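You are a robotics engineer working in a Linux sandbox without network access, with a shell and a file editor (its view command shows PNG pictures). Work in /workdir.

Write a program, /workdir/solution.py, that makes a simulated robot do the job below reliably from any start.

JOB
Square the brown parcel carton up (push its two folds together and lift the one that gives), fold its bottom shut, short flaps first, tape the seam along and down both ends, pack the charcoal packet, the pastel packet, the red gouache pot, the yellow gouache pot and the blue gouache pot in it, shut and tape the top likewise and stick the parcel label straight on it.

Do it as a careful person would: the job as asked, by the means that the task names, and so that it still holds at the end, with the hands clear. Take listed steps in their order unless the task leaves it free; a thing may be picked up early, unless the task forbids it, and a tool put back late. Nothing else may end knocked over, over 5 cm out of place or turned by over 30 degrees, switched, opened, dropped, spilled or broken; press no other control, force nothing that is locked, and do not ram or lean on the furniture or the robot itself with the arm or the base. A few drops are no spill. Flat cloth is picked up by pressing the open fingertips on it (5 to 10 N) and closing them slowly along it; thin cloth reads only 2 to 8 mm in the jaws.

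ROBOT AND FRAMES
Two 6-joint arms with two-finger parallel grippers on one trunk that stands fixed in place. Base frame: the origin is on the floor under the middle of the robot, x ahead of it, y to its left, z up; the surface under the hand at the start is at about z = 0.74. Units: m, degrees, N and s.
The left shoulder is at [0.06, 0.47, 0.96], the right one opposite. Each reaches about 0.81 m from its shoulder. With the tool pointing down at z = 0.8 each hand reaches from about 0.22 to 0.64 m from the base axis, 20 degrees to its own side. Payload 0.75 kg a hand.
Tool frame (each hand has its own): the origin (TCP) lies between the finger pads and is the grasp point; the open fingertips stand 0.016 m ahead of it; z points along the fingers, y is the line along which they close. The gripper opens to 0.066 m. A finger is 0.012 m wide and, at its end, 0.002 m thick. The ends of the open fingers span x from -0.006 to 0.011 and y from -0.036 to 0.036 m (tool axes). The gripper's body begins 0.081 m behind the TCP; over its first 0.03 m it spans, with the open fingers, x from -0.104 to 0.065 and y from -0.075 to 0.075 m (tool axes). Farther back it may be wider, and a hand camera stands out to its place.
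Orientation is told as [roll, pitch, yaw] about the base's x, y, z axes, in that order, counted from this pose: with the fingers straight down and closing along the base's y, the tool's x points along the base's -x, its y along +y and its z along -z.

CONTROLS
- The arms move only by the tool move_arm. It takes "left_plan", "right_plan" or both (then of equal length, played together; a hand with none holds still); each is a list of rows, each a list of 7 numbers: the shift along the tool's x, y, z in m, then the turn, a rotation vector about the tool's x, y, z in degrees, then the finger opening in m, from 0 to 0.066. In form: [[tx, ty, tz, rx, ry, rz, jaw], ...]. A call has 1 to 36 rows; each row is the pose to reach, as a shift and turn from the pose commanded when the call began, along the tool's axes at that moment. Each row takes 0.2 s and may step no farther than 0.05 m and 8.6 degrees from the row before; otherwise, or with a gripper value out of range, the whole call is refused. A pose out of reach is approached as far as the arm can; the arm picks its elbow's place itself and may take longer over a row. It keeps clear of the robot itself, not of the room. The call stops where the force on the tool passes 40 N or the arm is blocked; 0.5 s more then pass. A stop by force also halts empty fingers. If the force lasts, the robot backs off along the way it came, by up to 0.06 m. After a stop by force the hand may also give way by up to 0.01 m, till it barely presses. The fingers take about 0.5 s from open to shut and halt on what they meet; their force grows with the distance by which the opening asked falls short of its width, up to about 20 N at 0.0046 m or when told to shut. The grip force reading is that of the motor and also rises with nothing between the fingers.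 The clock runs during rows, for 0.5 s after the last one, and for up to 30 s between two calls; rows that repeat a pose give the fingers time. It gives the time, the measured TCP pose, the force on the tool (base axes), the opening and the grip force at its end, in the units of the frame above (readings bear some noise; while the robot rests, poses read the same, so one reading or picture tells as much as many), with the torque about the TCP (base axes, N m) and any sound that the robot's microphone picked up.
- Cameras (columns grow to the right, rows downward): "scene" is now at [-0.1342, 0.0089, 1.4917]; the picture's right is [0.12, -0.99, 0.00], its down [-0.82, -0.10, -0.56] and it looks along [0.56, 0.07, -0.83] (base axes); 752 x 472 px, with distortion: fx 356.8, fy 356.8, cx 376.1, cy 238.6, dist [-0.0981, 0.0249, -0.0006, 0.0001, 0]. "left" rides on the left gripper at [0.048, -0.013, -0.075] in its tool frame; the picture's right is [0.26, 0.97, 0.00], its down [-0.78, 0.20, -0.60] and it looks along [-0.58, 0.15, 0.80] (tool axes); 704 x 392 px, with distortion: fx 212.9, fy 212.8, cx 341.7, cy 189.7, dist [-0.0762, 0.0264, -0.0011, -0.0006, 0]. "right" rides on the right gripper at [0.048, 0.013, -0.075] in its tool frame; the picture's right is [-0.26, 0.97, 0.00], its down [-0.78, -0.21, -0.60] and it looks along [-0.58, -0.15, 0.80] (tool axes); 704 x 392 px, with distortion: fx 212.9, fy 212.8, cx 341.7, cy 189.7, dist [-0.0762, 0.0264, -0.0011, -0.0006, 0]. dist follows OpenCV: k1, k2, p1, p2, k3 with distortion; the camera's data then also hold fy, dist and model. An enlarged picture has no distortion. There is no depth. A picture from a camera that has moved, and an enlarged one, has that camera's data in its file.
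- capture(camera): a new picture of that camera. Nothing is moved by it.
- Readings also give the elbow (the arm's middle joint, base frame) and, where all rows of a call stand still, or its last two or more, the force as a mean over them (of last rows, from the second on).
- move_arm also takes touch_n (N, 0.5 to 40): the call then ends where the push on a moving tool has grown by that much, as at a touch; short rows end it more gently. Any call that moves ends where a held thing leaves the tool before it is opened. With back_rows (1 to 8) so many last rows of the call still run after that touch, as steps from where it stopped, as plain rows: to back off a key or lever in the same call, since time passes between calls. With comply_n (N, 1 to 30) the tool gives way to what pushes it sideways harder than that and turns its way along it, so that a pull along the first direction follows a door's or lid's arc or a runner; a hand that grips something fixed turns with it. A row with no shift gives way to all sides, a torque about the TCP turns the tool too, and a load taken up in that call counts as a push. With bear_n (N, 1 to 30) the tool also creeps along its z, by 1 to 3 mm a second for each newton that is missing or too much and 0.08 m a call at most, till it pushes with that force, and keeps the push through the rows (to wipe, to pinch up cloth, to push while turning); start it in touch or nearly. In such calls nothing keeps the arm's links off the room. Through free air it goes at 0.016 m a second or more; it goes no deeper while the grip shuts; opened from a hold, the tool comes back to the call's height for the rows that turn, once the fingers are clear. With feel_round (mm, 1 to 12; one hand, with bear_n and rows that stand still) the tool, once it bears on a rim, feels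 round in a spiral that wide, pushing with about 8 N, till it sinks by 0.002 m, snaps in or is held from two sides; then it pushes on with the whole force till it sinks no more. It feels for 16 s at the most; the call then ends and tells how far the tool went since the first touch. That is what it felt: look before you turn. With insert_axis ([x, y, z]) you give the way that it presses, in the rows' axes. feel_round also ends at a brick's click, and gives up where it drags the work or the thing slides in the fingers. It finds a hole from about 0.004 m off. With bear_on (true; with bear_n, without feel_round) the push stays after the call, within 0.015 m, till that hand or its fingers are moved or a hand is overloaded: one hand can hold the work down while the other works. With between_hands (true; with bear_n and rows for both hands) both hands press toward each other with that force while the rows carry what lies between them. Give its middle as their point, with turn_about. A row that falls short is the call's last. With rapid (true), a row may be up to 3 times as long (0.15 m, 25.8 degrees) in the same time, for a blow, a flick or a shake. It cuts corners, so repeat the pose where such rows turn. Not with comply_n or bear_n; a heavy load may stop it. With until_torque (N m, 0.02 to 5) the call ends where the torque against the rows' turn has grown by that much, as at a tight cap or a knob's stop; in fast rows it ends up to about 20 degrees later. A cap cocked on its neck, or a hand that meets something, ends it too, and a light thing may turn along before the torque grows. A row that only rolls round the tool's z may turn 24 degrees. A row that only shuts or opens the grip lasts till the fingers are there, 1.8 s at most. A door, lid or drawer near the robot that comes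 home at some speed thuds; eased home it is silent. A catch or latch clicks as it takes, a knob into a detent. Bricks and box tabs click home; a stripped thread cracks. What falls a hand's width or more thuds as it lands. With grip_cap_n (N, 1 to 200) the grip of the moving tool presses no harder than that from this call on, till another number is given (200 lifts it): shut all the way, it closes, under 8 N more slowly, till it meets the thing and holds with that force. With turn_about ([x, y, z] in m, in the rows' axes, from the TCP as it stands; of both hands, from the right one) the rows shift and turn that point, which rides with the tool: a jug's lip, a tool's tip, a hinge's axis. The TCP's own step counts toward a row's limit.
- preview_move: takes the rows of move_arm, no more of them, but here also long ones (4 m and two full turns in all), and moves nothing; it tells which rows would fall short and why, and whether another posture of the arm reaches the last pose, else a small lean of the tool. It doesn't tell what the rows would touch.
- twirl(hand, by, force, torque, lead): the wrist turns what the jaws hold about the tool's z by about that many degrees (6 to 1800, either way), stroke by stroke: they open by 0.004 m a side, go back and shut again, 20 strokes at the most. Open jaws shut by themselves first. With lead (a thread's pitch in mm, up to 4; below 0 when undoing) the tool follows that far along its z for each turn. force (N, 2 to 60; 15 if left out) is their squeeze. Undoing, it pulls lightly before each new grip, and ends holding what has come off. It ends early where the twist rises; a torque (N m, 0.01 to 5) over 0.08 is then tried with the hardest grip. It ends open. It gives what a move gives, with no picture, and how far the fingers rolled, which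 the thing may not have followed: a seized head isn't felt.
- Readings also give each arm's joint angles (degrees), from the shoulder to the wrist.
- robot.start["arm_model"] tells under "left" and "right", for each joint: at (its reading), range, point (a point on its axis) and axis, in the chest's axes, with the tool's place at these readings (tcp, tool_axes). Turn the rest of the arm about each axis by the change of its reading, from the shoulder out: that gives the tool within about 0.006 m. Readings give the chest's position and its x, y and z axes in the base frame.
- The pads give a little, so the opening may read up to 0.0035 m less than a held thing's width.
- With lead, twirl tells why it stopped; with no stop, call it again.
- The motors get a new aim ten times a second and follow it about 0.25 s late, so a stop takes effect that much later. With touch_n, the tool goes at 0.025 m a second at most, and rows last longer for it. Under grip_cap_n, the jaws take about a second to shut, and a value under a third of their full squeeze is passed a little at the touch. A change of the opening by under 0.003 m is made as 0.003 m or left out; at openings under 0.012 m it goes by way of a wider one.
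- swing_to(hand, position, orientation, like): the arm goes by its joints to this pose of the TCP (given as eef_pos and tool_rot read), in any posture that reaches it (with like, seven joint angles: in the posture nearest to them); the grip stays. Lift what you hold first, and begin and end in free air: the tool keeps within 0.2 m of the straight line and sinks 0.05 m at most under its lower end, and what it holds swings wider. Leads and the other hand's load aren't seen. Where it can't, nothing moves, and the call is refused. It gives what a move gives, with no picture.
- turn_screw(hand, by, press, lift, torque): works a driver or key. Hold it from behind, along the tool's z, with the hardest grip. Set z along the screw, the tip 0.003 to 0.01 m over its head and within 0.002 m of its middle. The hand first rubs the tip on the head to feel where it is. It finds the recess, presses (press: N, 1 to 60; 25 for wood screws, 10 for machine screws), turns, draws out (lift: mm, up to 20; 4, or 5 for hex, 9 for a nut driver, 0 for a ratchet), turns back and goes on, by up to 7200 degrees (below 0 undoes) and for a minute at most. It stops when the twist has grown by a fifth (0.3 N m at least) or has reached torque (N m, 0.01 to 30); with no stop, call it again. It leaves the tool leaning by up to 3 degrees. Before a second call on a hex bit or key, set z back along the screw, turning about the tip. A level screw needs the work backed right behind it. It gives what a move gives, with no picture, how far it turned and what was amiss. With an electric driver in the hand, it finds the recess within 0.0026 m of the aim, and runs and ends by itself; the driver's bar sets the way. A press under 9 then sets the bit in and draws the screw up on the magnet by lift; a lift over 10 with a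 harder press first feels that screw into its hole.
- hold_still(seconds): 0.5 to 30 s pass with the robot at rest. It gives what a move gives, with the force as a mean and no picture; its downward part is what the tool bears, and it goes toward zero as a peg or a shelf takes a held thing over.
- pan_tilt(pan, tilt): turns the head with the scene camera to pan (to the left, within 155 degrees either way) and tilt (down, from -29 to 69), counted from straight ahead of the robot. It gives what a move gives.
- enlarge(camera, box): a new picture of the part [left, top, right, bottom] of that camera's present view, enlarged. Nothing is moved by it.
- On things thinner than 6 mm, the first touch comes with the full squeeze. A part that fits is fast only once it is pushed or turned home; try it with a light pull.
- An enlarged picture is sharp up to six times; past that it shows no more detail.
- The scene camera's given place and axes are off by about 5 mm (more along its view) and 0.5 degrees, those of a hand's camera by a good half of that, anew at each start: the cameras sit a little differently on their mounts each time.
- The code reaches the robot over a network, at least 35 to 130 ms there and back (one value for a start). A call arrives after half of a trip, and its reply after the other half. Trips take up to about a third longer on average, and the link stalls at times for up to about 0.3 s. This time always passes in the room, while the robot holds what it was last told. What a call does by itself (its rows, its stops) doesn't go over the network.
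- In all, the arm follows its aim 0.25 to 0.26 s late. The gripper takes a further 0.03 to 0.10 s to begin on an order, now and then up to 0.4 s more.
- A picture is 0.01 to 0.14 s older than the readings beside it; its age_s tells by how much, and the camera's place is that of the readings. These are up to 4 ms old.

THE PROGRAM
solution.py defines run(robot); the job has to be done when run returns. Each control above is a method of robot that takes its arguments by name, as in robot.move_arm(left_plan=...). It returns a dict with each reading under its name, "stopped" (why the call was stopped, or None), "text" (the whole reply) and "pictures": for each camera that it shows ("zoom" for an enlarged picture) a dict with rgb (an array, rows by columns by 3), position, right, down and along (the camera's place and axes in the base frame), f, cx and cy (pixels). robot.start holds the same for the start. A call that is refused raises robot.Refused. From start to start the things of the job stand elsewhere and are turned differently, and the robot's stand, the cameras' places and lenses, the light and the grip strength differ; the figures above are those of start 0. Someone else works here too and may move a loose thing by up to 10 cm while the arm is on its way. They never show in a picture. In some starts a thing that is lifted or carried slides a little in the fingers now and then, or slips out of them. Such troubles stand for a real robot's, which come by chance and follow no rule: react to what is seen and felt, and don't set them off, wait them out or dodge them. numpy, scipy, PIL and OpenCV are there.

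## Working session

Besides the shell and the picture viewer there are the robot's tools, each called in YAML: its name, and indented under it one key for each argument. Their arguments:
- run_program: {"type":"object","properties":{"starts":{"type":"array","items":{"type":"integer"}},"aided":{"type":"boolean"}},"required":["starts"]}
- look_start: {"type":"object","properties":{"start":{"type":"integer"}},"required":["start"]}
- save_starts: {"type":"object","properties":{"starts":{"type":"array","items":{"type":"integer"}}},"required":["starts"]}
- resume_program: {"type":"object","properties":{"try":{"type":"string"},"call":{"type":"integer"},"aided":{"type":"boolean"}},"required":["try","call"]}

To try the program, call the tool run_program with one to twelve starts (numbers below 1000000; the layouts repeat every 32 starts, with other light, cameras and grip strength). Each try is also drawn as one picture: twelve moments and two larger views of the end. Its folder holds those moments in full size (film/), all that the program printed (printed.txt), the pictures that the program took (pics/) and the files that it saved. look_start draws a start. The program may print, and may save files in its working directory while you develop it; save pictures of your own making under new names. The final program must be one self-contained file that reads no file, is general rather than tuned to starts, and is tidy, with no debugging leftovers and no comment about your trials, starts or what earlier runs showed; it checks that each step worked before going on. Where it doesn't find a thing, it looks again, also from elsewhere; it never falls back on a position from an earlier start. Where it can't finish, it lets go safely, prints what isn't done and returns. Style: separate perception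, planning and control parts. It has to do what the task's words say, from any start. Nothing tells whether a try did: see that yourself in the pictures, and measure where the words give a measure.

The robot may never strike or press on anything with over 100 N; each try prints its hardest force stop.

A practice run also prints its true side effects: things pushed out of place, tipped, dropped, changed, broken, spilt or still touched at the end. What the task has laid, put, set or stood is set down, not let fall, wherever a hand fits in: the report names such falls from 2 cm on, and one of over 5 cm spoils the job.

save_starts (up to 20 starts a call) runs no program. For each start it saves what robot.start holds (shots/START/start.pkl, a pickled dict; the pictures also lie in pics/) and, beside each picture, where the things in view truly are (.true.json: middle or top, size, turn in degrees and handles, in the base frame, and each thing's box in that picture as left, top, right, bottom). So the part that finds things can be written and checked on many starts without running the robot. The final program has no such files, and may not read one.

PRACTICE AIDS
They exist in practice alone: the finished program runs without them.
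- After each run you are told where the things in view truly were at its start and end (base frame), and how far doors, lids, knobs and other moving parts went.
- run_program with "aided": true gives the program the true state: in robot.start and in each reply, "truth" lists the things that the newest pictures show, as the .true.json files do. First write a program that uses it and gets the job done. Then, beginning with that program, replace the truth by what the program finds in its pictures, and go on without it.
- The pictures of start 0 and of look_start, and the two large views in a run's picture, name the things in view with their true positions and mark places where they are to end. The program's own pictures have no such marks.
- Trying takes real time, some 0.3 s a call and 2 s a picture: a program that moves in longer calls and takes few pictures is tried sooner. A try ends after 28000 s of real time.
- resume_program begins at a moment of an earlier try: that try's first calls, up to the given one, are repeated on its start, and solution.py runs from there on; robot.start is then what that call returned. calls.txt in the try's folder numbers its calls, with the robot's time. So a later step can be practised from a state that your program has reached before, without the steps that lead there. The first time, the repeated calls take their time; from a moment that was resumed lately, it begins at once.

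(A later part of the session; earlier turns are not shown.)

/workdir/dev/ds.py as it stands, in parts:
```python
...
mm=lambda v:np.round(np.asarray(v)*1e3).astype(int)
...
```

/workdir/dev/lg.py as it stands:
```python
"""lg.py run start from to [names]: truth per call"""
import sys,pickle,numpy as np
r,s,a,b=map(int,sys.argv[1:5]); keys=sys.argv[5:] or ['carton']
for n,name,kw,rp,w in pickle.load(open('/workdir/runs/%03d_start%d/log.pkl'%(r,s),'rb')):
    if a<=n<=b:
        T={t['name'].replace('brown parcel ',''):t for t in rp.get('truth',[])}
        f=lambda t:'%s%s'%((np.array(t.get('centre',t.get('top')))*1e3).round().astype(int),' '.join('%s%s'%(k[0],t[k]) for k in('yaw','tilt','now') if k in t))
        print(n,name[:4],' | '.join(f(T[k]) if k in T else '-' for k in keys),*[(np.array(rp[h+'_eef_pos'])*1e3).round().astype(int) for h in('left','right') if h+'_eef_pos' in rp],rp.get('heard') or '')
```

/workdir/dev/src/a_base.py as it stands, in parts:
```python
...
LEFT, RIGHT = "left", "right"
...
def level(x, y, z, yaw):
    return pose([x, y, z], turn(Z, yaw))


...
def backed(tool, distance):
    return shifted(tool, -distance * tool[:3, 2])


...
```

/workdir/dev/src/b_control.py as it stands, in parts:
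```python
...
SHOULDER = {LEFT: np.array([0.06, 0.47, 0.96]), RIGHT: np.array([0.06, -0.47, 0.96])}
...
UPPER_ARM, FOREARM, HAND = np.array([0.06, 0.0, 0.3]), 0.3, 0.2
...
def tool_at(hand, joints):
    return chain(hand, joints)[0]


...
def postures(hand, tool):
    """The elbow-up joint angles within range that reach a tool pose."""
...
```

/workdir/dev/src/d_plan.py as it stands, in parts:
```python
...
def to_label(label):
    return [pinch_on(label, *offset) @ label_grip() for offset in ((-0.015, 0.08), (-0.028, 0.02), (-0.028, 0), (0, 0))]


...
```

View /workdir/dev/a.png

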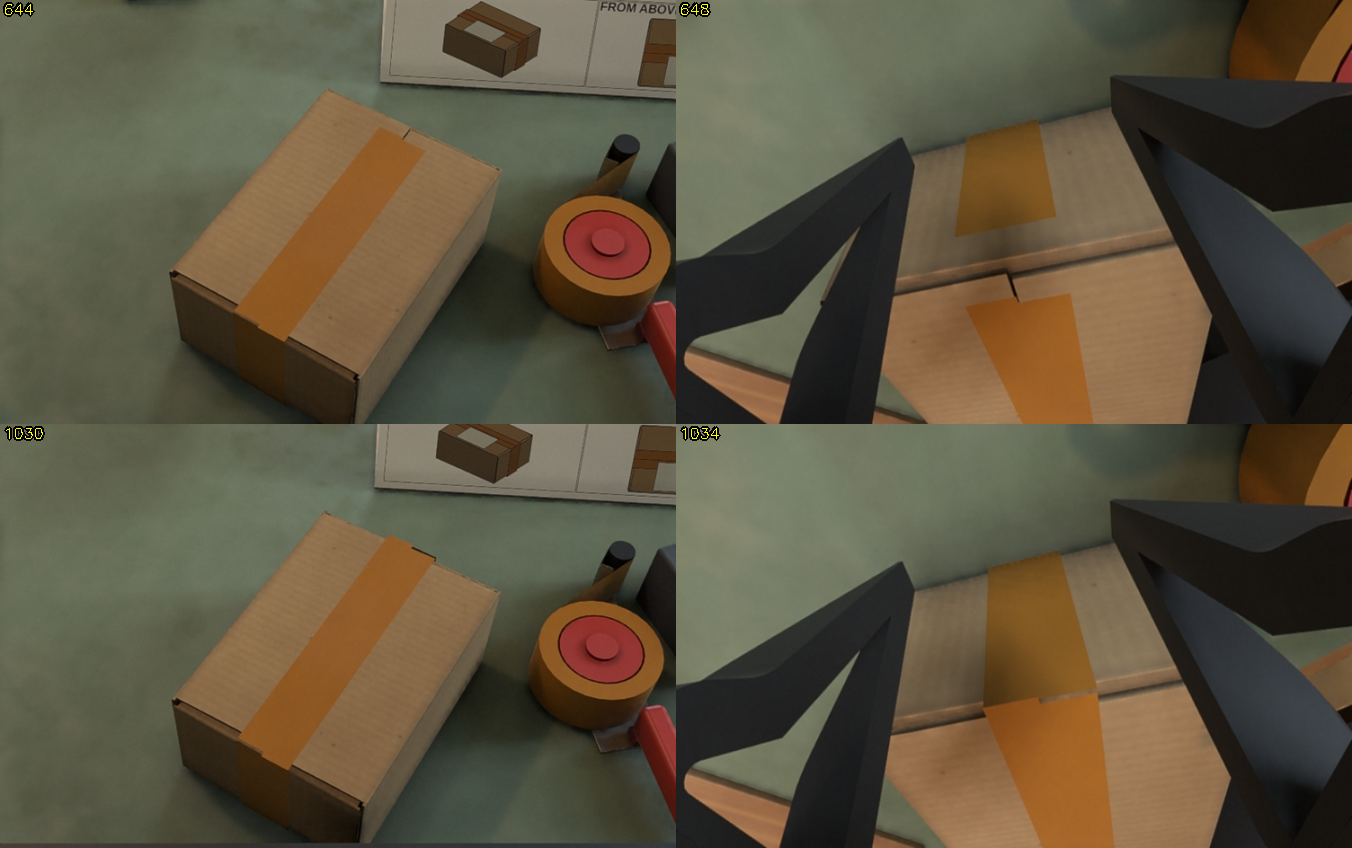

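```bash
cd /workdir; grep -h 'tape 0' runs/06[789]_start*/out.txt | awk '{printf "%s %s %s | ", $1,$2,$3} END{print ""}'; echo; sed -n '/== s13/,/TROUBLE 650/p' runs/069_start74/out.txt | grep '^   gun [0-9]' | cut -c1-70 | tr '\n' ';'; echo; python3 dev/rep.py 69 74 488 528 | cut -c1-130; python3 dev/lg.py 069 74 662 672 'carton inside' | cut -c1-120; cat dev/t_wall.py | head -30
```

```text
0.60 0.61 0.61 | 0.60 0.59 0.07 | 0.64 0.64 0.64 | 0.02 0.01 0.02 | 0.63 0.64 0.65 | 0.62 0.60 0.61 | 0.54 0.56 0.58 | 0.58 0.61 0.60 | 0.77 0.64 0.63 | 0.64 0.64 0.64 | 0.60 0.62 0.61 | 0.66 0.65 0.65 | 0.64 0.63 0.65 | 0.57 0.58 0.58 | 0.60 0.64 0.62 | 0.58 0.58 0.61 | 0.62 0.62 0.60 | 0.65 0.67 0.67 | 0.01 0.01 0.00 | 0.63 0.62 0.64 | 0.54 0.58 0.62 | 0.53 0.52 0.59 | 0.64 0.65 0.66 | 0.61 0.62 0.63 | 0.63 0.63 0.64 | 0.63 0.64 0.63 | 0.61 0.60 0.62 | 0.60 0.61 0.61 | 0.60 0.59 0.61 | 0.51 0.58 0.57 | 0.50 0.52 0.57 | 0.58 0.59 0.60 | 0.62 0.62 0.62 | 0.63 0.64 0.64 | 0.62 0.62 0.63 | 0.62 0.60 0.62 | 0.67 0.66 0.66 | 0.64 0.68 0.69 | 0.60 0.61 0.60 | 0.61 0.62 0.62 | 0.64 0.64 0.63 | 0.63 0.64 0.63 | 0.62 0.65 0.65 | 0.60 0.61 0.65 | 0.66 0.65 0.64 | 0.68 0.70 0.70 | 0.65 0.64 0.65 | 0.76 0.75 0.73 | 9.00 9.00 0.58 | 0.56 0.56 0.58 | 0.60 0.64 0.63 | 0.56 0.56 0.56 | 0.54 0.56 0.57 | 0.55 0.54 0.54 | 0.62 0.63 0.64 | 0.10 0.08 0.65 | 0.06 0.05 0.64 | 0.53 0.02 0.53 | 0.03 0.07 0.64 | 0.63 0.63 0.61 | 

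   gun 48.0 0 0.96 0.81 roller err [4 3 8];   gun 48.0 0 0.97 0.82 roller err [4 3 7];   gun 43.0 0 0.94 0.71 roller err [ 8 11  6];   gun 41.0 0 0.89 0.71 roller err [ 3 -1 11];   gun 39.0 0 0.73 0.77 roller err [5 1 1];   gun 44.0 -11 0.98 0.83 roller err [-4 -9  8];   gun 45.0 -11 0.98 0.8 roller err [-3 -3  8];   gun 36.0 -11 0.94 0.68 roller err [ 4 18 -2];   gun 41.0 -13 0.97 0.75 roller err [ 0 -1  1];   gun 42.0 -13 0.93 0.72 roller err [-2  1  5];   gun 42.0 -17 0.97 0.77 roller err [ -5 -14   7];   gun 42.0 -16 0.96 0.76 roller err [ -4 -11   6];
489 163 17 -37 120 | 164 17 -37 119 | 168 2 -40 119 b 381 -49 -33 
491 146 17 -44 117 | 144 17 -48 117 | 148 2 -50 117 b 381 -49 -33 
492 140 17 -42 118 | 138 13 -45 118 | 142 -3 -48 118 b 381 -49 -33 
493 134 17 -40 119 | 133 12 -42 119 | 138 -5 -45 118 b 381 -49 -33 
494 128 16 -37 121 | 131 15 -38 120 | 135 -1 -40 119 b 381 -49 -33 
495 122 16 -35 122 | 129 12 -36 120 | 135 -6 -41 119 b 381 -49 -33 
496 117 16 -34 123 | 126 12 -34 121 | 136 -5 -41 119 b 381 -49 -33 rip
497 113 16 -32 124 | 124 10 -34 122 | 137 -6 -45 118 b 381 -49 -33 
498 109 16 -31 125 | 119 10 -33 123 | 135 -8 -46 118 b 381 -49 -33 
499 105 16 -29 126 | 118 10 -32 123 | 136 -7 -48 117 b 381 -49 -33 
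500 101 16 -28 126 | 115 12 -30 124 | 135 -5 -47 117 b 381 -49 -33 
501 97 16 -26 127 | 109 10 -30 125 | 136 -12 -53 116 b 381 -49 -33 
502 93 16 -25 128 | 109 11 -30 125 | 136 -12 -53 116 b 381 -49 -33 
503 93 16 -25 128 | 109 11 -30 125 | 136 -12 -53 116 b 381 -49 -33 
504 93 16 -37 128 | 108 12 -38 125 | 136 -13 -60 116 b 381 -49 -33 
505 93 16 -3 128 | 106 12 -8 126 | 135 -16 -32 116 b 381 -49 -33 
506 91 16 -17 129 | 106 13 -17 126 | 137 -17 -42 116 b 381 -49 -33 
507 91 16 12 128 | 104 10 4 126 | 135 -20 -20 116 b 381 -49 -33 
508 89 16 -3 129 | 105 14 -2 126 | 136 -17 -28 116 b 381 -49 -33 
509 90 16 22 126 | 101 16 22 124 | 134 -16 0 114 b 381 -49 -33 
510 87 16 11 129 | 88 17 21 129 | 100 -24 11 126 b 381 -49 -33 
511 86 16 41 122 | 88 16 44 121 | 100 -20 35 119 b 381 -49 -33 
512 111 16 35 100 | 111 16 37 100 | 122 -15 34 98 b 381 -49 -33 
513 86 15 40 100 | 87 15 42 100 | 98 -17 38 98 b 381 -49 -33 
515 86 33 23 100 | 86 32 23 100 | 98 1 17 97 b 381 -49 -33 
516 86 33 17 100 | 84 35 19 100 | 94 4 14 98 b 381 -49 -33 
517 86 33 11 100 | 84 35 15 100 | 94 5 10 98 b 381 -49 -33 
518 86 33 6 100 | 83 38 14 100 | 87 3 10 100 b 381 -49 -33 snap, rip
519 86 33 2 100 | 82 39 13 101 | 84 0 10 101 b 381 -49 -33 
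520 86 33 -2 100 | 82 41 13 101 | 83 0 10 102 b 381 -49 -33 
521 86 33 -2 100 | 82 41 13 101 | 83 1 10 102 b 381 -49 -33 
522 102 33 -2 100 | 100 39 13 100 | 100 -3 10 101 b 381 -49 -33 
523 86 33 -2 100 | 87 39 12 100 | 86 -2 11 101 b 381 -49 -33 
524 66 33 -2 99 | 66 37 12 99 | 66 -3 10 100 b 381 -49 -33 rip
525 36 32 -2 98 | 36 37 12 98 | 37 -3 9 99 b 381 -49 -33 rip
526 4 32 -2 97 | 5 37 12 98 | 4 -4 10 99 b 381 -49 -33 rip
527 5 32 30 97 | 3 33 36 97 | 5 -9 34 98 b 381 -49 -33 
528 5 33 30 97 | 4 35 39 97 | 5 -5 37 98 b 380 -50 -33 
662 move [366 -54 748]y-34.0 [344  -1 864] [378 -87 917] 
663 move [366 -54 748]y-34.0 [344  -1 864] [ 459 -396 1156] 
664 move [366 -54 748]y-34.0 [344  -1 864] [ 459 -396 1157] 
665 move [366 -55 748]y-34.0 [344  -1 864] [ 310 -320  862] 
666 enla [366 -55 748]y-34.0 
667 move [366 -55 748]y-34.0 [344  -1 864] [ 307 -318  763] 
668 move [366 -55 748]y-33.0 [344  -2 864] [ 306 -319  762] 
669 move [366 -55 748]y-33.0 [344  -2 864] [ 397 -302  943] 
670 move [366 -55 748]y-33.0 [344  -2 864] [ 398 -302  944] 
671 move [366 -55 748]y-33.0 [344  -2 864] [ 522 -260 1046] 
672 enla [366 -55 748]y-33.0 
from ds import *
import re,sys
for d in folders(int(sys.argv[1])):
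    out=open(d+'/out.txt').read(); rows=pickle.load(open(d+'/log.pkl','rb')); idx={r[0]:i for i,r in enumerate(rows)}
    s=d.split('start')[1]
    o=[l for f in [d+'/out.txt']+sorted(glob.glob('/workdir/runs/*_start%s/out.txt'%s))[::-1] for l in open(f) if l.startswith('cal')]
    off=np.array([float(x) for x in re.findall(r'\[([^\]]*)\]',o[0])[3].split()])
    for m in re.finditer(r'^(\d+) \d+ -?\d+ 1[23]\d > .* b (-?\d+) (-?\d+) (-?\d+) depth (\d+) rips (\d+)',out,re.M):
        n=int(m.group(1)); z=.876 if not re.search(r'== s13',out[:m.start()]) else .793
        C=level(int(m.group(2))/1e3,int(m.group(3))/1e3,z,int(m.group(4))); txt=''
        for k in range(n-9,n+1):
            rp=rows[idx[k]][3]; T={t['name']:t for t in rp.get('truth',[])}
            if 'red tape gun' not in T or 'right_eef_pos' not in rp: continue
            M=corrected(RIGHT,pose(rp['right_eef_pos'],Rotation.from_euler('xyz',rp['right_tool_rot'],degrees=True).as_matrix()@DOWN),np.delete(rp['right_joint angles'],2),off)
            t=T['red tape gun']; like=M@invert(gun_grip()); c=np.array(t['centre']); R=Rotation.align_vectors([np.array(t['handles'][0])-c,like[:3,1]],[[-.094,-.0165,0],Y],weights=[np.inf,1])[0].as_matrix()
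            L=invert(C)@pose(c-GUN_Z*R[:,2],R); W=invert(C)@rows[idx[k]+1][4][RIGHT]@invert(gun_grip()); H=invert(C)@like
            r=mm(place(L,ROLLER)-LID*Z); txt+='%4d%s'%(r[2],'*' if 'rip' in (rp.get('heard') or '') else ' ')
            if k==n-4: info='y%3d rise %d lean %3d lag %2d w%.1f F%.0f'%(r[1],np.degrees(np.arctan2(-L[2,0],L[0,0])),np.degrees(np.arcsin(L[0,2])),mm(place(H,ROLLER)-place(W,ROLLER))[0],rp['right_grip_width']*1e3,rp['right_grip_force'])
        print('%2s %3d %s'%(s,n,'B' if z>.8 else 'T'),txt,info,'d',m.group(5))
```

```bash
cd /workdir/dev; python3 t_wall.py 68 | cut -c1-130; python3 t_wall.py 69 | cut -c1-130; grep -h 'tape [123]' ../runs/06[789]_start*/out.txt | sed 's/ *tape.*//' | tr ' ' '\n' | grep . | awk '$1<0.2{c[$1]++} END{for(k in c) print k":"c[k]}' | sort | tr '\n' ' '
```

```text
 1 184 B  -46* -46  -46  -56  -25* -39  -12* -19    6    6* y 15 rise 117 lean   0 lag 14 w22.6 F33 d 36
 1 482 T  -46  -48  -48  -54  -26* -36  -12* -22*  10    9  y  2 rise 117 lean   0 lag 15 w22.6 F33 d 35
15 184 B  -43  -46  -45  -53  -22* -36   -9* -21*  13   10  y  2 rise 119 lean   2 lag 15 w22.4 F33 d 31
15 474 T  -44  -46  -47  -57* -27* -38  -13* -25*   6*  10  y  6 rise 117 lean   0 lag 16 w23.0 F33 d 36
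32 222 B  -63  -62  -62  -71  -34* -46* -21* -30*  -8* -17  y  0 rise 115 lean   1 lag 15 w23.7 F21 d 40
32 523 T  -47* -49  -49  -58* -30* -36  -14  -24*   2   11* y  2 rise 117 lean   0 lag 16 w23.5 F21 d 42
35 184 B  -31  -32  -32  -41   -8* -23*  13   10   29   19  y -1 rise 121 lean   0 lag 15 w22.0 F33 d 41
35 478 T  -36* -38  -38  -48* -18  -29*   0*   3*  16   10  y -7 rise 119 lean   0 lag 17 w21.8 F33 d 29
38 182 B  -40  -41  -41  -48* -19* -30*  -8* -16   13   12  y  4 rise 120 lean   2 lag 15 w22.2 F33 d 33
38 477 T  -38  -38  -37  -48* -20* -30*  -2*   2   15    8  y -1 rise 119 lean   1 lag 14 w22.0 F33 d 31
41 213 B  -46  -47  -46  -56  -20* -37*  -8* -22*  15*  11  y  1 rise 118 lean   1 lag 14 w22.6 F33 d 33
41 510 T  -41  -40  -39  -50* -22  -31*  -5* -18    9    9  y  1 rise 118 lean   0 lag 16 w22.0 F33 d 26
42 185 B  -54  -52  -52  -63  -31* -44* -17* -29   -1*   1  y  1 rise 117 lean   3 lag 15 w24.1 F23 d 45
42 501 T  -48  -49  -49  -59* -31* -39  -14* -25*   3*   6* y  4 rise 117 lean  -1 lag 17 w23.2 F24 d 38
43 227 B  -44  -45  -45  -56* -27* -35  -14* -22*   9    9  y 25 rise 120 lean   2 lag 16 w23.0 F32 d 46
44 184 B  -49  -54  -53  -61  -31* -47* -17  -26    5    2* y  2 rise 117 lean   0 lag 16 w23.5 F22 d 37
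44 504 T  -49  -48  -48  -58* -30  -41* -17  -26*   4*   3  y -5 rise 116 lean   0 lag 16 w23.5 F22 d 32
33 185 B  -47  -50  -49  -56  -27* -37  -11* -19    5    4* y  6 rise 117 lean   0 lag 16 w23.2 F28 d 38
33 501 T  -47* -47  -47  -56* -25* -32  -15* -22*   2*   6  y 11 rise 117 lean  -1 lag 15 w22.7 F28 d 35
34 184 B  -48* -48  -47  -58  -28* -40  -13* -25*   5*   4  y 10 rise 117 lean   1 lag 16 w22.9 F27 d 38
34 480 T  -39  -44* -44  -54  -25* -34  -10* -22   13*  10  y -1 rise 118 lean   1 lag 15 w22.4 F27 d 31
36 184 B  -51  -52  -52  -62  -30* -43* -17* -28*  -4  -18  y -2 rise 116 lean   2 lag 15 w23.5 F20 d 42
36 575 T  -48* -49  -49  -58  -30  -39  -15* -29*   2    3* y -5 rise 116 lean   1 lag 15 w23.8 F20 d 39
37 185 B  -50  -49  -50  -60  -34* -40* -20* -27   -6* -14  y  3 rise 117 lean   0 lag 15 w23.4 F28 d 37
37 506 T  -43* -46  -46  -57* -29* -38  -15* -25    6    8* y -1 rise 117 lean   0 lag 15 w22.7 F28 d 37
39 183 B  -45  -45  -45  -58  -28* -39  -16* -23*   3*   5* y  3 rise 117 lean   1 lag 16 w23.0 F31 d 38
40 196 B  -51  -51  -51  -56  -26* -38  -13* -24*   4    4* y  8 rise 118 lean  -2 lag 15 w23.1 F33 d 40
43 215 B  -48  -49  -49  -58  -31* -37   -9* -26*   1*   9* y 22 rise 118 lean   4 lag 16 w23.4 F32 d 46
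43 511 T  -45  -46  -47  -56* -26* -37  -13* -23*   7*  10  y 13 rise 117 lean  -1 lag 17 w22.8 F33 d 36
45 184 B  -44  -44  -44  -55  -22* -35   -9* -21*   8   10* y  0 rise 119 lean   1 lag 16 w21.9 F33 d 27
45 468 T  -43* -44* -44  -53  -21* -33*  -6  -20*   8    8* y  0 rise 119 lean   1 lag 15 w21.9 F33 d 23
46 224 B  -48  -50  -50  -58  -30* -37  -14* -25*   1* -10* y 23 rise 119 lean   0 lag 14 w22.8 F31 d 41
46 532 T  -46  -47  -47  -53  -22* -36  -11* -21   16*   9  y -2 rise 118 lean   0 lag 15 w22.8 F30 d 35
74 184 B  -49  -53  -53  -60  -30  -36  -16  -24    9   11  y -1 rise 117 lean   1 lag 14 w23.4 F24 d 43
74 261 B  -45  -45  -45  -55  -25* -36  -14* -18   13   13  y  1 rise 117 lean   0 lag 15 w22.6 F25 d 44
74 510 T  -53  -53  -53  -60  -32  -42  -20  -28    0   11  y-17 rise 115 lean   4 lag 15 w24.2 F24 d 46
74 586 T  -44  -46  -46  -56  -29  -36  -14  -25   14   10  y-20 rise 117 lean   2 lag 12 w23.8 F24 d 48
74 813 T  -46  -46  -47  -54  -25  -37  -11  -23   12   10  y -8 rise 117 lean   7 lag 13 w23.4 F24 d 45
74 928 T  -48  -48  -49  -61  -32  -37  -17  -25   -3    9  y-11 rise 116 lean   2 lag 15 w24.2 F24 d 44
74 1011 T  -43* -43  -43  -52  -22* -34  -10* -15   11   11  y  6 rise 117 lean   0 lag 15 w23.8 F24 d 40
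0.00:7 0.01:52 0.02:22 0.03:7 0.04:5 0.05:3 0.06:15 0.07:24 0.08:13 0.09:24 0.10:35 0.11:29 0.12:22 0.13:28 0.14:16 0.15:37 0.16:36 0.17:36 0.18:34 0.19:29 
```

```bash
cd /workdir; for r in "596 601" "616 623" "681 686" "701 707" "1003 1014"; do python3 dev/rep.py 69 74 $r | cut -c1-110; echo; done; sed -n '/== s4/,/== s5/p' runs/069_start74/out.txt | grep -v '^   gun [0-9]\|seen\|^   T' | cut -c1-130 | tail -22
```

```text
596 97 53 15 100 | 93 58 28 100 | 101 26 13 99 b 381 -52 -33 
597 97 53 11 100 | 94 59 26 100 | 96 27 14 100 b 381 -52 -33 
598 97 53 11 100 | 94 59 26 100 | 94 25 13 101 b 381 -52 -33 
599 113 54 11 100 | 110 58 25 101 | 108 25 13 102 b 381 -52 -33 
600 97 53 11 100 | 95 56 25 100 | 94 23 13 101 b 381 -52 -33 
601 76 53 11 99 | 77 56 25 99 | 75 24 13 100 b 381 -52 -33 

616 97 45 9 100 | 93 52 14 101 | 85 7 9 104 b 381 -52 -33 
617 97 45 5 100 | 92 54 13 101 | 80 7 9 105 b 381 -52 -33 rip
618 97 45 1 100 | 89 56 11 102 | 73 3 10 108 b 381 -52 -33 
619 97 45 -3 100 | 89 58 11 102 | 71 0 10 108 b 381 -52 -33 
620 97 45 -3 100 | 89 58 11 102 | 71 0 10 108 b 381 -52 -33 
621 113 45 -3 100 | 102 55 10 102 | 85 -2 11 108 b 381 -52 -33 rip
622 97 45 -3 100 | 95 52 11 101 | 77 -7 10 107 b 381 -52 -33 rip
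623 77 45 -3 99 | 75 53 11 100 | 57 -5 11 106 b 381 -52 -33 rip

681 95 18 0 100 | 90 25 10 101 | 87 -8 10 103 b 366 -55 -33 
682 95 18 -4 100 | 89 26 9 101 | 84 -11 10 104 b 366 -55 -33 
683 95 18 -4 100 | 89 26 9 101 | 84 -10 10 104 b 366 -55 -33 
684 111 18 -4 100 | 106 22 9 101 | 97 -11 11 105 b 366 -55 -33 
685 95 18 -4 100 | 96 22 9 100 | 88 -8 11 104 b 366 -55 -33 
686 75 18 -4 99 | 76 23 9 99 | 69 -8 10 103 b 366 -55 -33 rip

701 94 18 1 100 | 89 26 9 101 | 81 -3 11 105 b 366 -56 -33 
702 94 18 -3 100 | 88 28 9 101 | 79 -2 11 105 b 366 -56 -33 rip
703 94 18 -7 100 | 89 30 8 101 | 78 -3 11 106 b 366 -56 -33 
704 94 18 -7 100 | 89 30 7 101 | 78 -3 9 106 b 366 -56 -33 
705 110 18 -7 100 | 102 25 6 102 | 88 -2 10 107 b 366 -56 -33 rip
706 94 18 -7 100 | 93 24 7 100 | 79 -6 10 106 b 366 -56 -33 rip
707 74 17 -7 99 | 75 24 7 99 | 62 -5 10 105 b 366 -56 -33 

1003 97 25 -16 128 | 112 21 -18 125 | 136 7 -43 117 b 364 -51 -32 
1004 97 25 -16 128 | 113 21 -18 125 | 136 7 -43 117 b 364 -51 -32 
1005 97 25 -28 128 | 112 23 -26 125 | 137 5 -52 117 b 364 -51 -32 
1006 97 25 6 128 | 112 22 2 125 | 135 5 -22 117 b 364 -51 -32 rip
1007 97 25 -9 128 | 112 23 -9 125 | 135 6 -34 117 b 364 -51 -32 
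1008 97 25 20 127 | 111 22 16 125 | 136 4 -10 117 b 364 -51 -32 rip
1009 97 25 5 128 | 113 27 9 125 | 134 6 -15 118 b 364 -51 -32 
1010 97 25 30 124 | 99 28 32 124 | 117 5 11 118 b 364 -51 -32 
1011 95 25 19 128 | 94 26 27 128 | 104 1 11 124 b 364 -51 -32 
1012 93 25 49 121 | 93 26 52 121 | 103 0 39 118 b 364 -51 -32 
1013 112 25 45 100 | 111 26 47 100 | 122 6 38 98 b 364 -51 -32 
1014 154 -85 29 105 | 155 -84 31 105 | 164 -104 22 103 b 364 -51 -32 snap

137 carry 4 gap -6 give 8 hold z -24 rest 15 wallz 877 F 15 -16
[149] long l p[361   7 948] e[ 6  0 15] w52 | r p[363 -90 946] e[ 1  4 13] w42
[153] astride l p[306 -24 948] e[ 6 -3 17] w53 | r p[ 442 -396 1132] e[ 2  1 -2] w41
[160] lifted r p[ 389 -298  946] e[ 1 -1  0] w22 q[  28    6  105    0   70 -165]
184 96 14 128 > 101 -17 11 126 e -4 10 b 346 -64 -32 depth 43 rips 1 shift [0 0 0]
200 8 2 97 > 8 -11 12 98 e 1 11 b 346 -64 -32 depth 10 rips 5 shift [0 0 0]
215 -122 2 85 > -123 -3 11 87 e 1 11 b 345 -65 -32 depth 10 rips 3 shift [0 0 0]
235 -101 -29 40 > -147 -27 -56 55 e -9 -4 b 346 -65 -32 depth 36 rips 2 shift [0 0 0]
0.28 0.28 0.28 0.21 0.18 0.16 0.14 0.13 0.13    tape 1 #########
0.32 0.36 0.44 0.49 0.49 0.47 0.56 0.54 0.54    tape 2 #########
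0.63 0.57 0.55    tape 3 ###
261 95 14 128 > 105 -4 13 124 e -1 12 b 345 -65 -32 depth 44 rips 3 shift [0 0 0]
0.29 0.29 0.29 0.24 0.22 0.18 0.15 0.13 0.12    tape 1 #########
0.33 0.35 0.40 0.49 0.49 0.49 0.56 0.56 0.55    tape 2 #########
0.61 0.60 0.54    tape 3 ###
[272] flat r p[ 297 -318  762] e[0 1 3] w22
red tape gun [ 347 -292  771] y11.0 t4
0.36 0.37 0.36 0.35 0.31 0.29 0.27 0.26 0.26    tape 1 #########
0.38 0.39 0.41 0.42 0.47 0.53 0.53 0.54 0.53    tape 2 #########
0.64 0.62 0.58    tape 3 ###
0.62 0.63 0.64    tape 0 ###
== s5 @286 t=600.8
```

```bash
cd /workdir/dev; sed -n '/^def label_grip/,/^def locate/p' src/c_view.py; sed -n '/    def sheet/,/    def held_label/p' src/c_view.py; cat > t_lab.py <<'E'
from ds import *
def wr(t): w=backed(t,HAND)[:3,3]-SHOULDER[RIGHT]; return mm([np.hypot(*w[:2]),w[2]])
print('stop',wr(tool_at(RIGHT,np.array([-46.3,16.6,157.6,82.3,58.4,-45.5]))))
for x,y,yaw in ((381,-469,-97),(384,-462,-90),(382,-424,-89),(379,-482,-71),(418,-401,-92),(380,-400,-97),(380,-440,-97)):
    L=level(x/1e3,y/1e3,.815,yaw+90); print(x,y,yaw,*[wr(t) for t in to_label(L)],[np.round(p) for p in postures(RIGHT,to_label(L)[2])])
E
python3 t_lab.py; grep -h 'tape 3' ../runs/06[789]_start*/out.txt | sed 's/ *tape.*//' | tr ' ' '\n' | grep . | awk '$1<0.4{c[$1]++} END{for(k in c) print k":"c[k]}' | sort | tr '\n' ' '; grep -h '^cal' ../runs/069_start46/out.txt ../runs/067_start14/out.txt | cut -c1-200
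```

```text
def label_grip(across=0.0, skew=0.0):
    """The hand's pose in the frame of the label's held end; the fingers come aslant from the right."""
    axes = tool_axes(turn(Z, 45) @ X, Z)
    return level(0.0, across, 0.0, skew) @ pose(-axes @ FINGERTIP, axes)


def hanging_label(tool, error, across, skew):
    """Corners of the label in a hand, whose place is in error by so much toward the label's free end."""
    sheet = block((LABEL_FREE - LABEL_LENGTH, LABEL_FREE), (-LABEL_WIDTH / 2, LABEL_WIDTH / 2), (0.0,))
    return place(tool @ invert(label_grip(across, skew)), sheet @ turn(Y, LABEL_DROOP).T + error * turn(Y, -LABEL_BEND) @ X)


def rim_share(view, score, solids):
    """The share of the pixels just outside a model that have a positive score."""
    rim = (view.mask(solids, 7) > view.mask(solids, 2)) & view.seen
    return (score[rim] > 0.2).sum() / max(rim.sum(), 1)


def locate(view, thing, near, reach):
    def sheet(self, corners_at):
        """The shifts and the skew with which a label's model fits what is seen, or None if no label is about there."""
        expected = corners_at(np.zeros(3))
        view = self.look(expected.mean(axis=0), 0.1)
        evidence = view.only_seen(paper(view, expected))
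        found = refine(view, evidence, lambda guess: [corners_at(guess)], np.zeros(3), [0.006, 0.005, 3])
        shown, for_it, _ = agreement(view, evidence, [corners_at(found)])
        rim = rim_share(view, evidence, [corners_at(found)])
        print('   label', mm(found[:2]), found[2:].round(1), round(shown, 2), round(for_it, 2), round(rim, 2))
        return found if shown > 0.5 and for_it > 0.6 and rim < 0.4 else None

    def held_label(self):
stop [174 -28]
381 -469 -97 [191  41] [181 -19] [181 -39] [203 -39] [array([-46.,  20., 156.,  84.,  60., -50.]), array([-46.,  20., 156., -96., -60., 130.])]
384 -462 -90 [216  41] [207 -19] [207 -39] [227 -39] [array([-45.,  21., 151.,  76.,  62., -46.]), array([ -45.,   21.,  151., -104.,  -62.,  134.])]
382 -424 -89 [195  41] [184 -19] [184 -39] [207 -39] [array([-37.,  20., 155.,  85.,  60., -50.]), array([-37.,  20., 155., -95., -60., 130.])]
379 -482 -71 [300  41] [295 -19] [295 -39] [307 -39] [array([-47.,  27., 133.,  51.,  72., -36.]), array([ -47.,   27.,  133., -129.,  -72.,  144.])]
418 -401 -92 [204  41] [192 -19] [192 -39] [218 -39] [array([-24.,  21., 154., 100.,  59., -48.]), array([-24.,  21., 154., -80., -59., 132.])]
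380 -400 -97 [151  41] [139 -19] [139 -39] [166 -39] [array([-26.,  20., 164., 108.,  61., -59.]), array([-26.,  20., 164., -72., -61., 121.])]
380 -440 -97 [172  41] [161 -19] [161 -39] [185 -39] [array([-39.,  20., 160.,  93.,  60., -55.]), array([-39.,  20., 160., -87., -60., 125.])]
0.00:3 0.01:17 0.02:3 0.03:1 0.04:1 0.12:2 0.14:1 0.16:1 0.22:1 0.23:1 0.24:1 0.25:1 0.26:1 0.27:1 0.28:1 0.29:2 0.31:3 0.33:2 0.34:6 0.35:1 0.36:7 0.37:8 0.38:12 0.39:18 cal 31 0 [ 0 -1 14] [0.1 0.3 0.4] [ 1.4  0.4 -0.8 -2.6  0.4 -2. ] [-0.7 -0.1  0.1  1.1  1.9 -2.9]
cal 32 0 [-2  1  0] [-0.3  0.5  0.1] [ 1.4  0.5 -0.8 -2.7  0.6 -1.6] [-0.7 -0.1  0.3  1.2  2.  -3.4]
```

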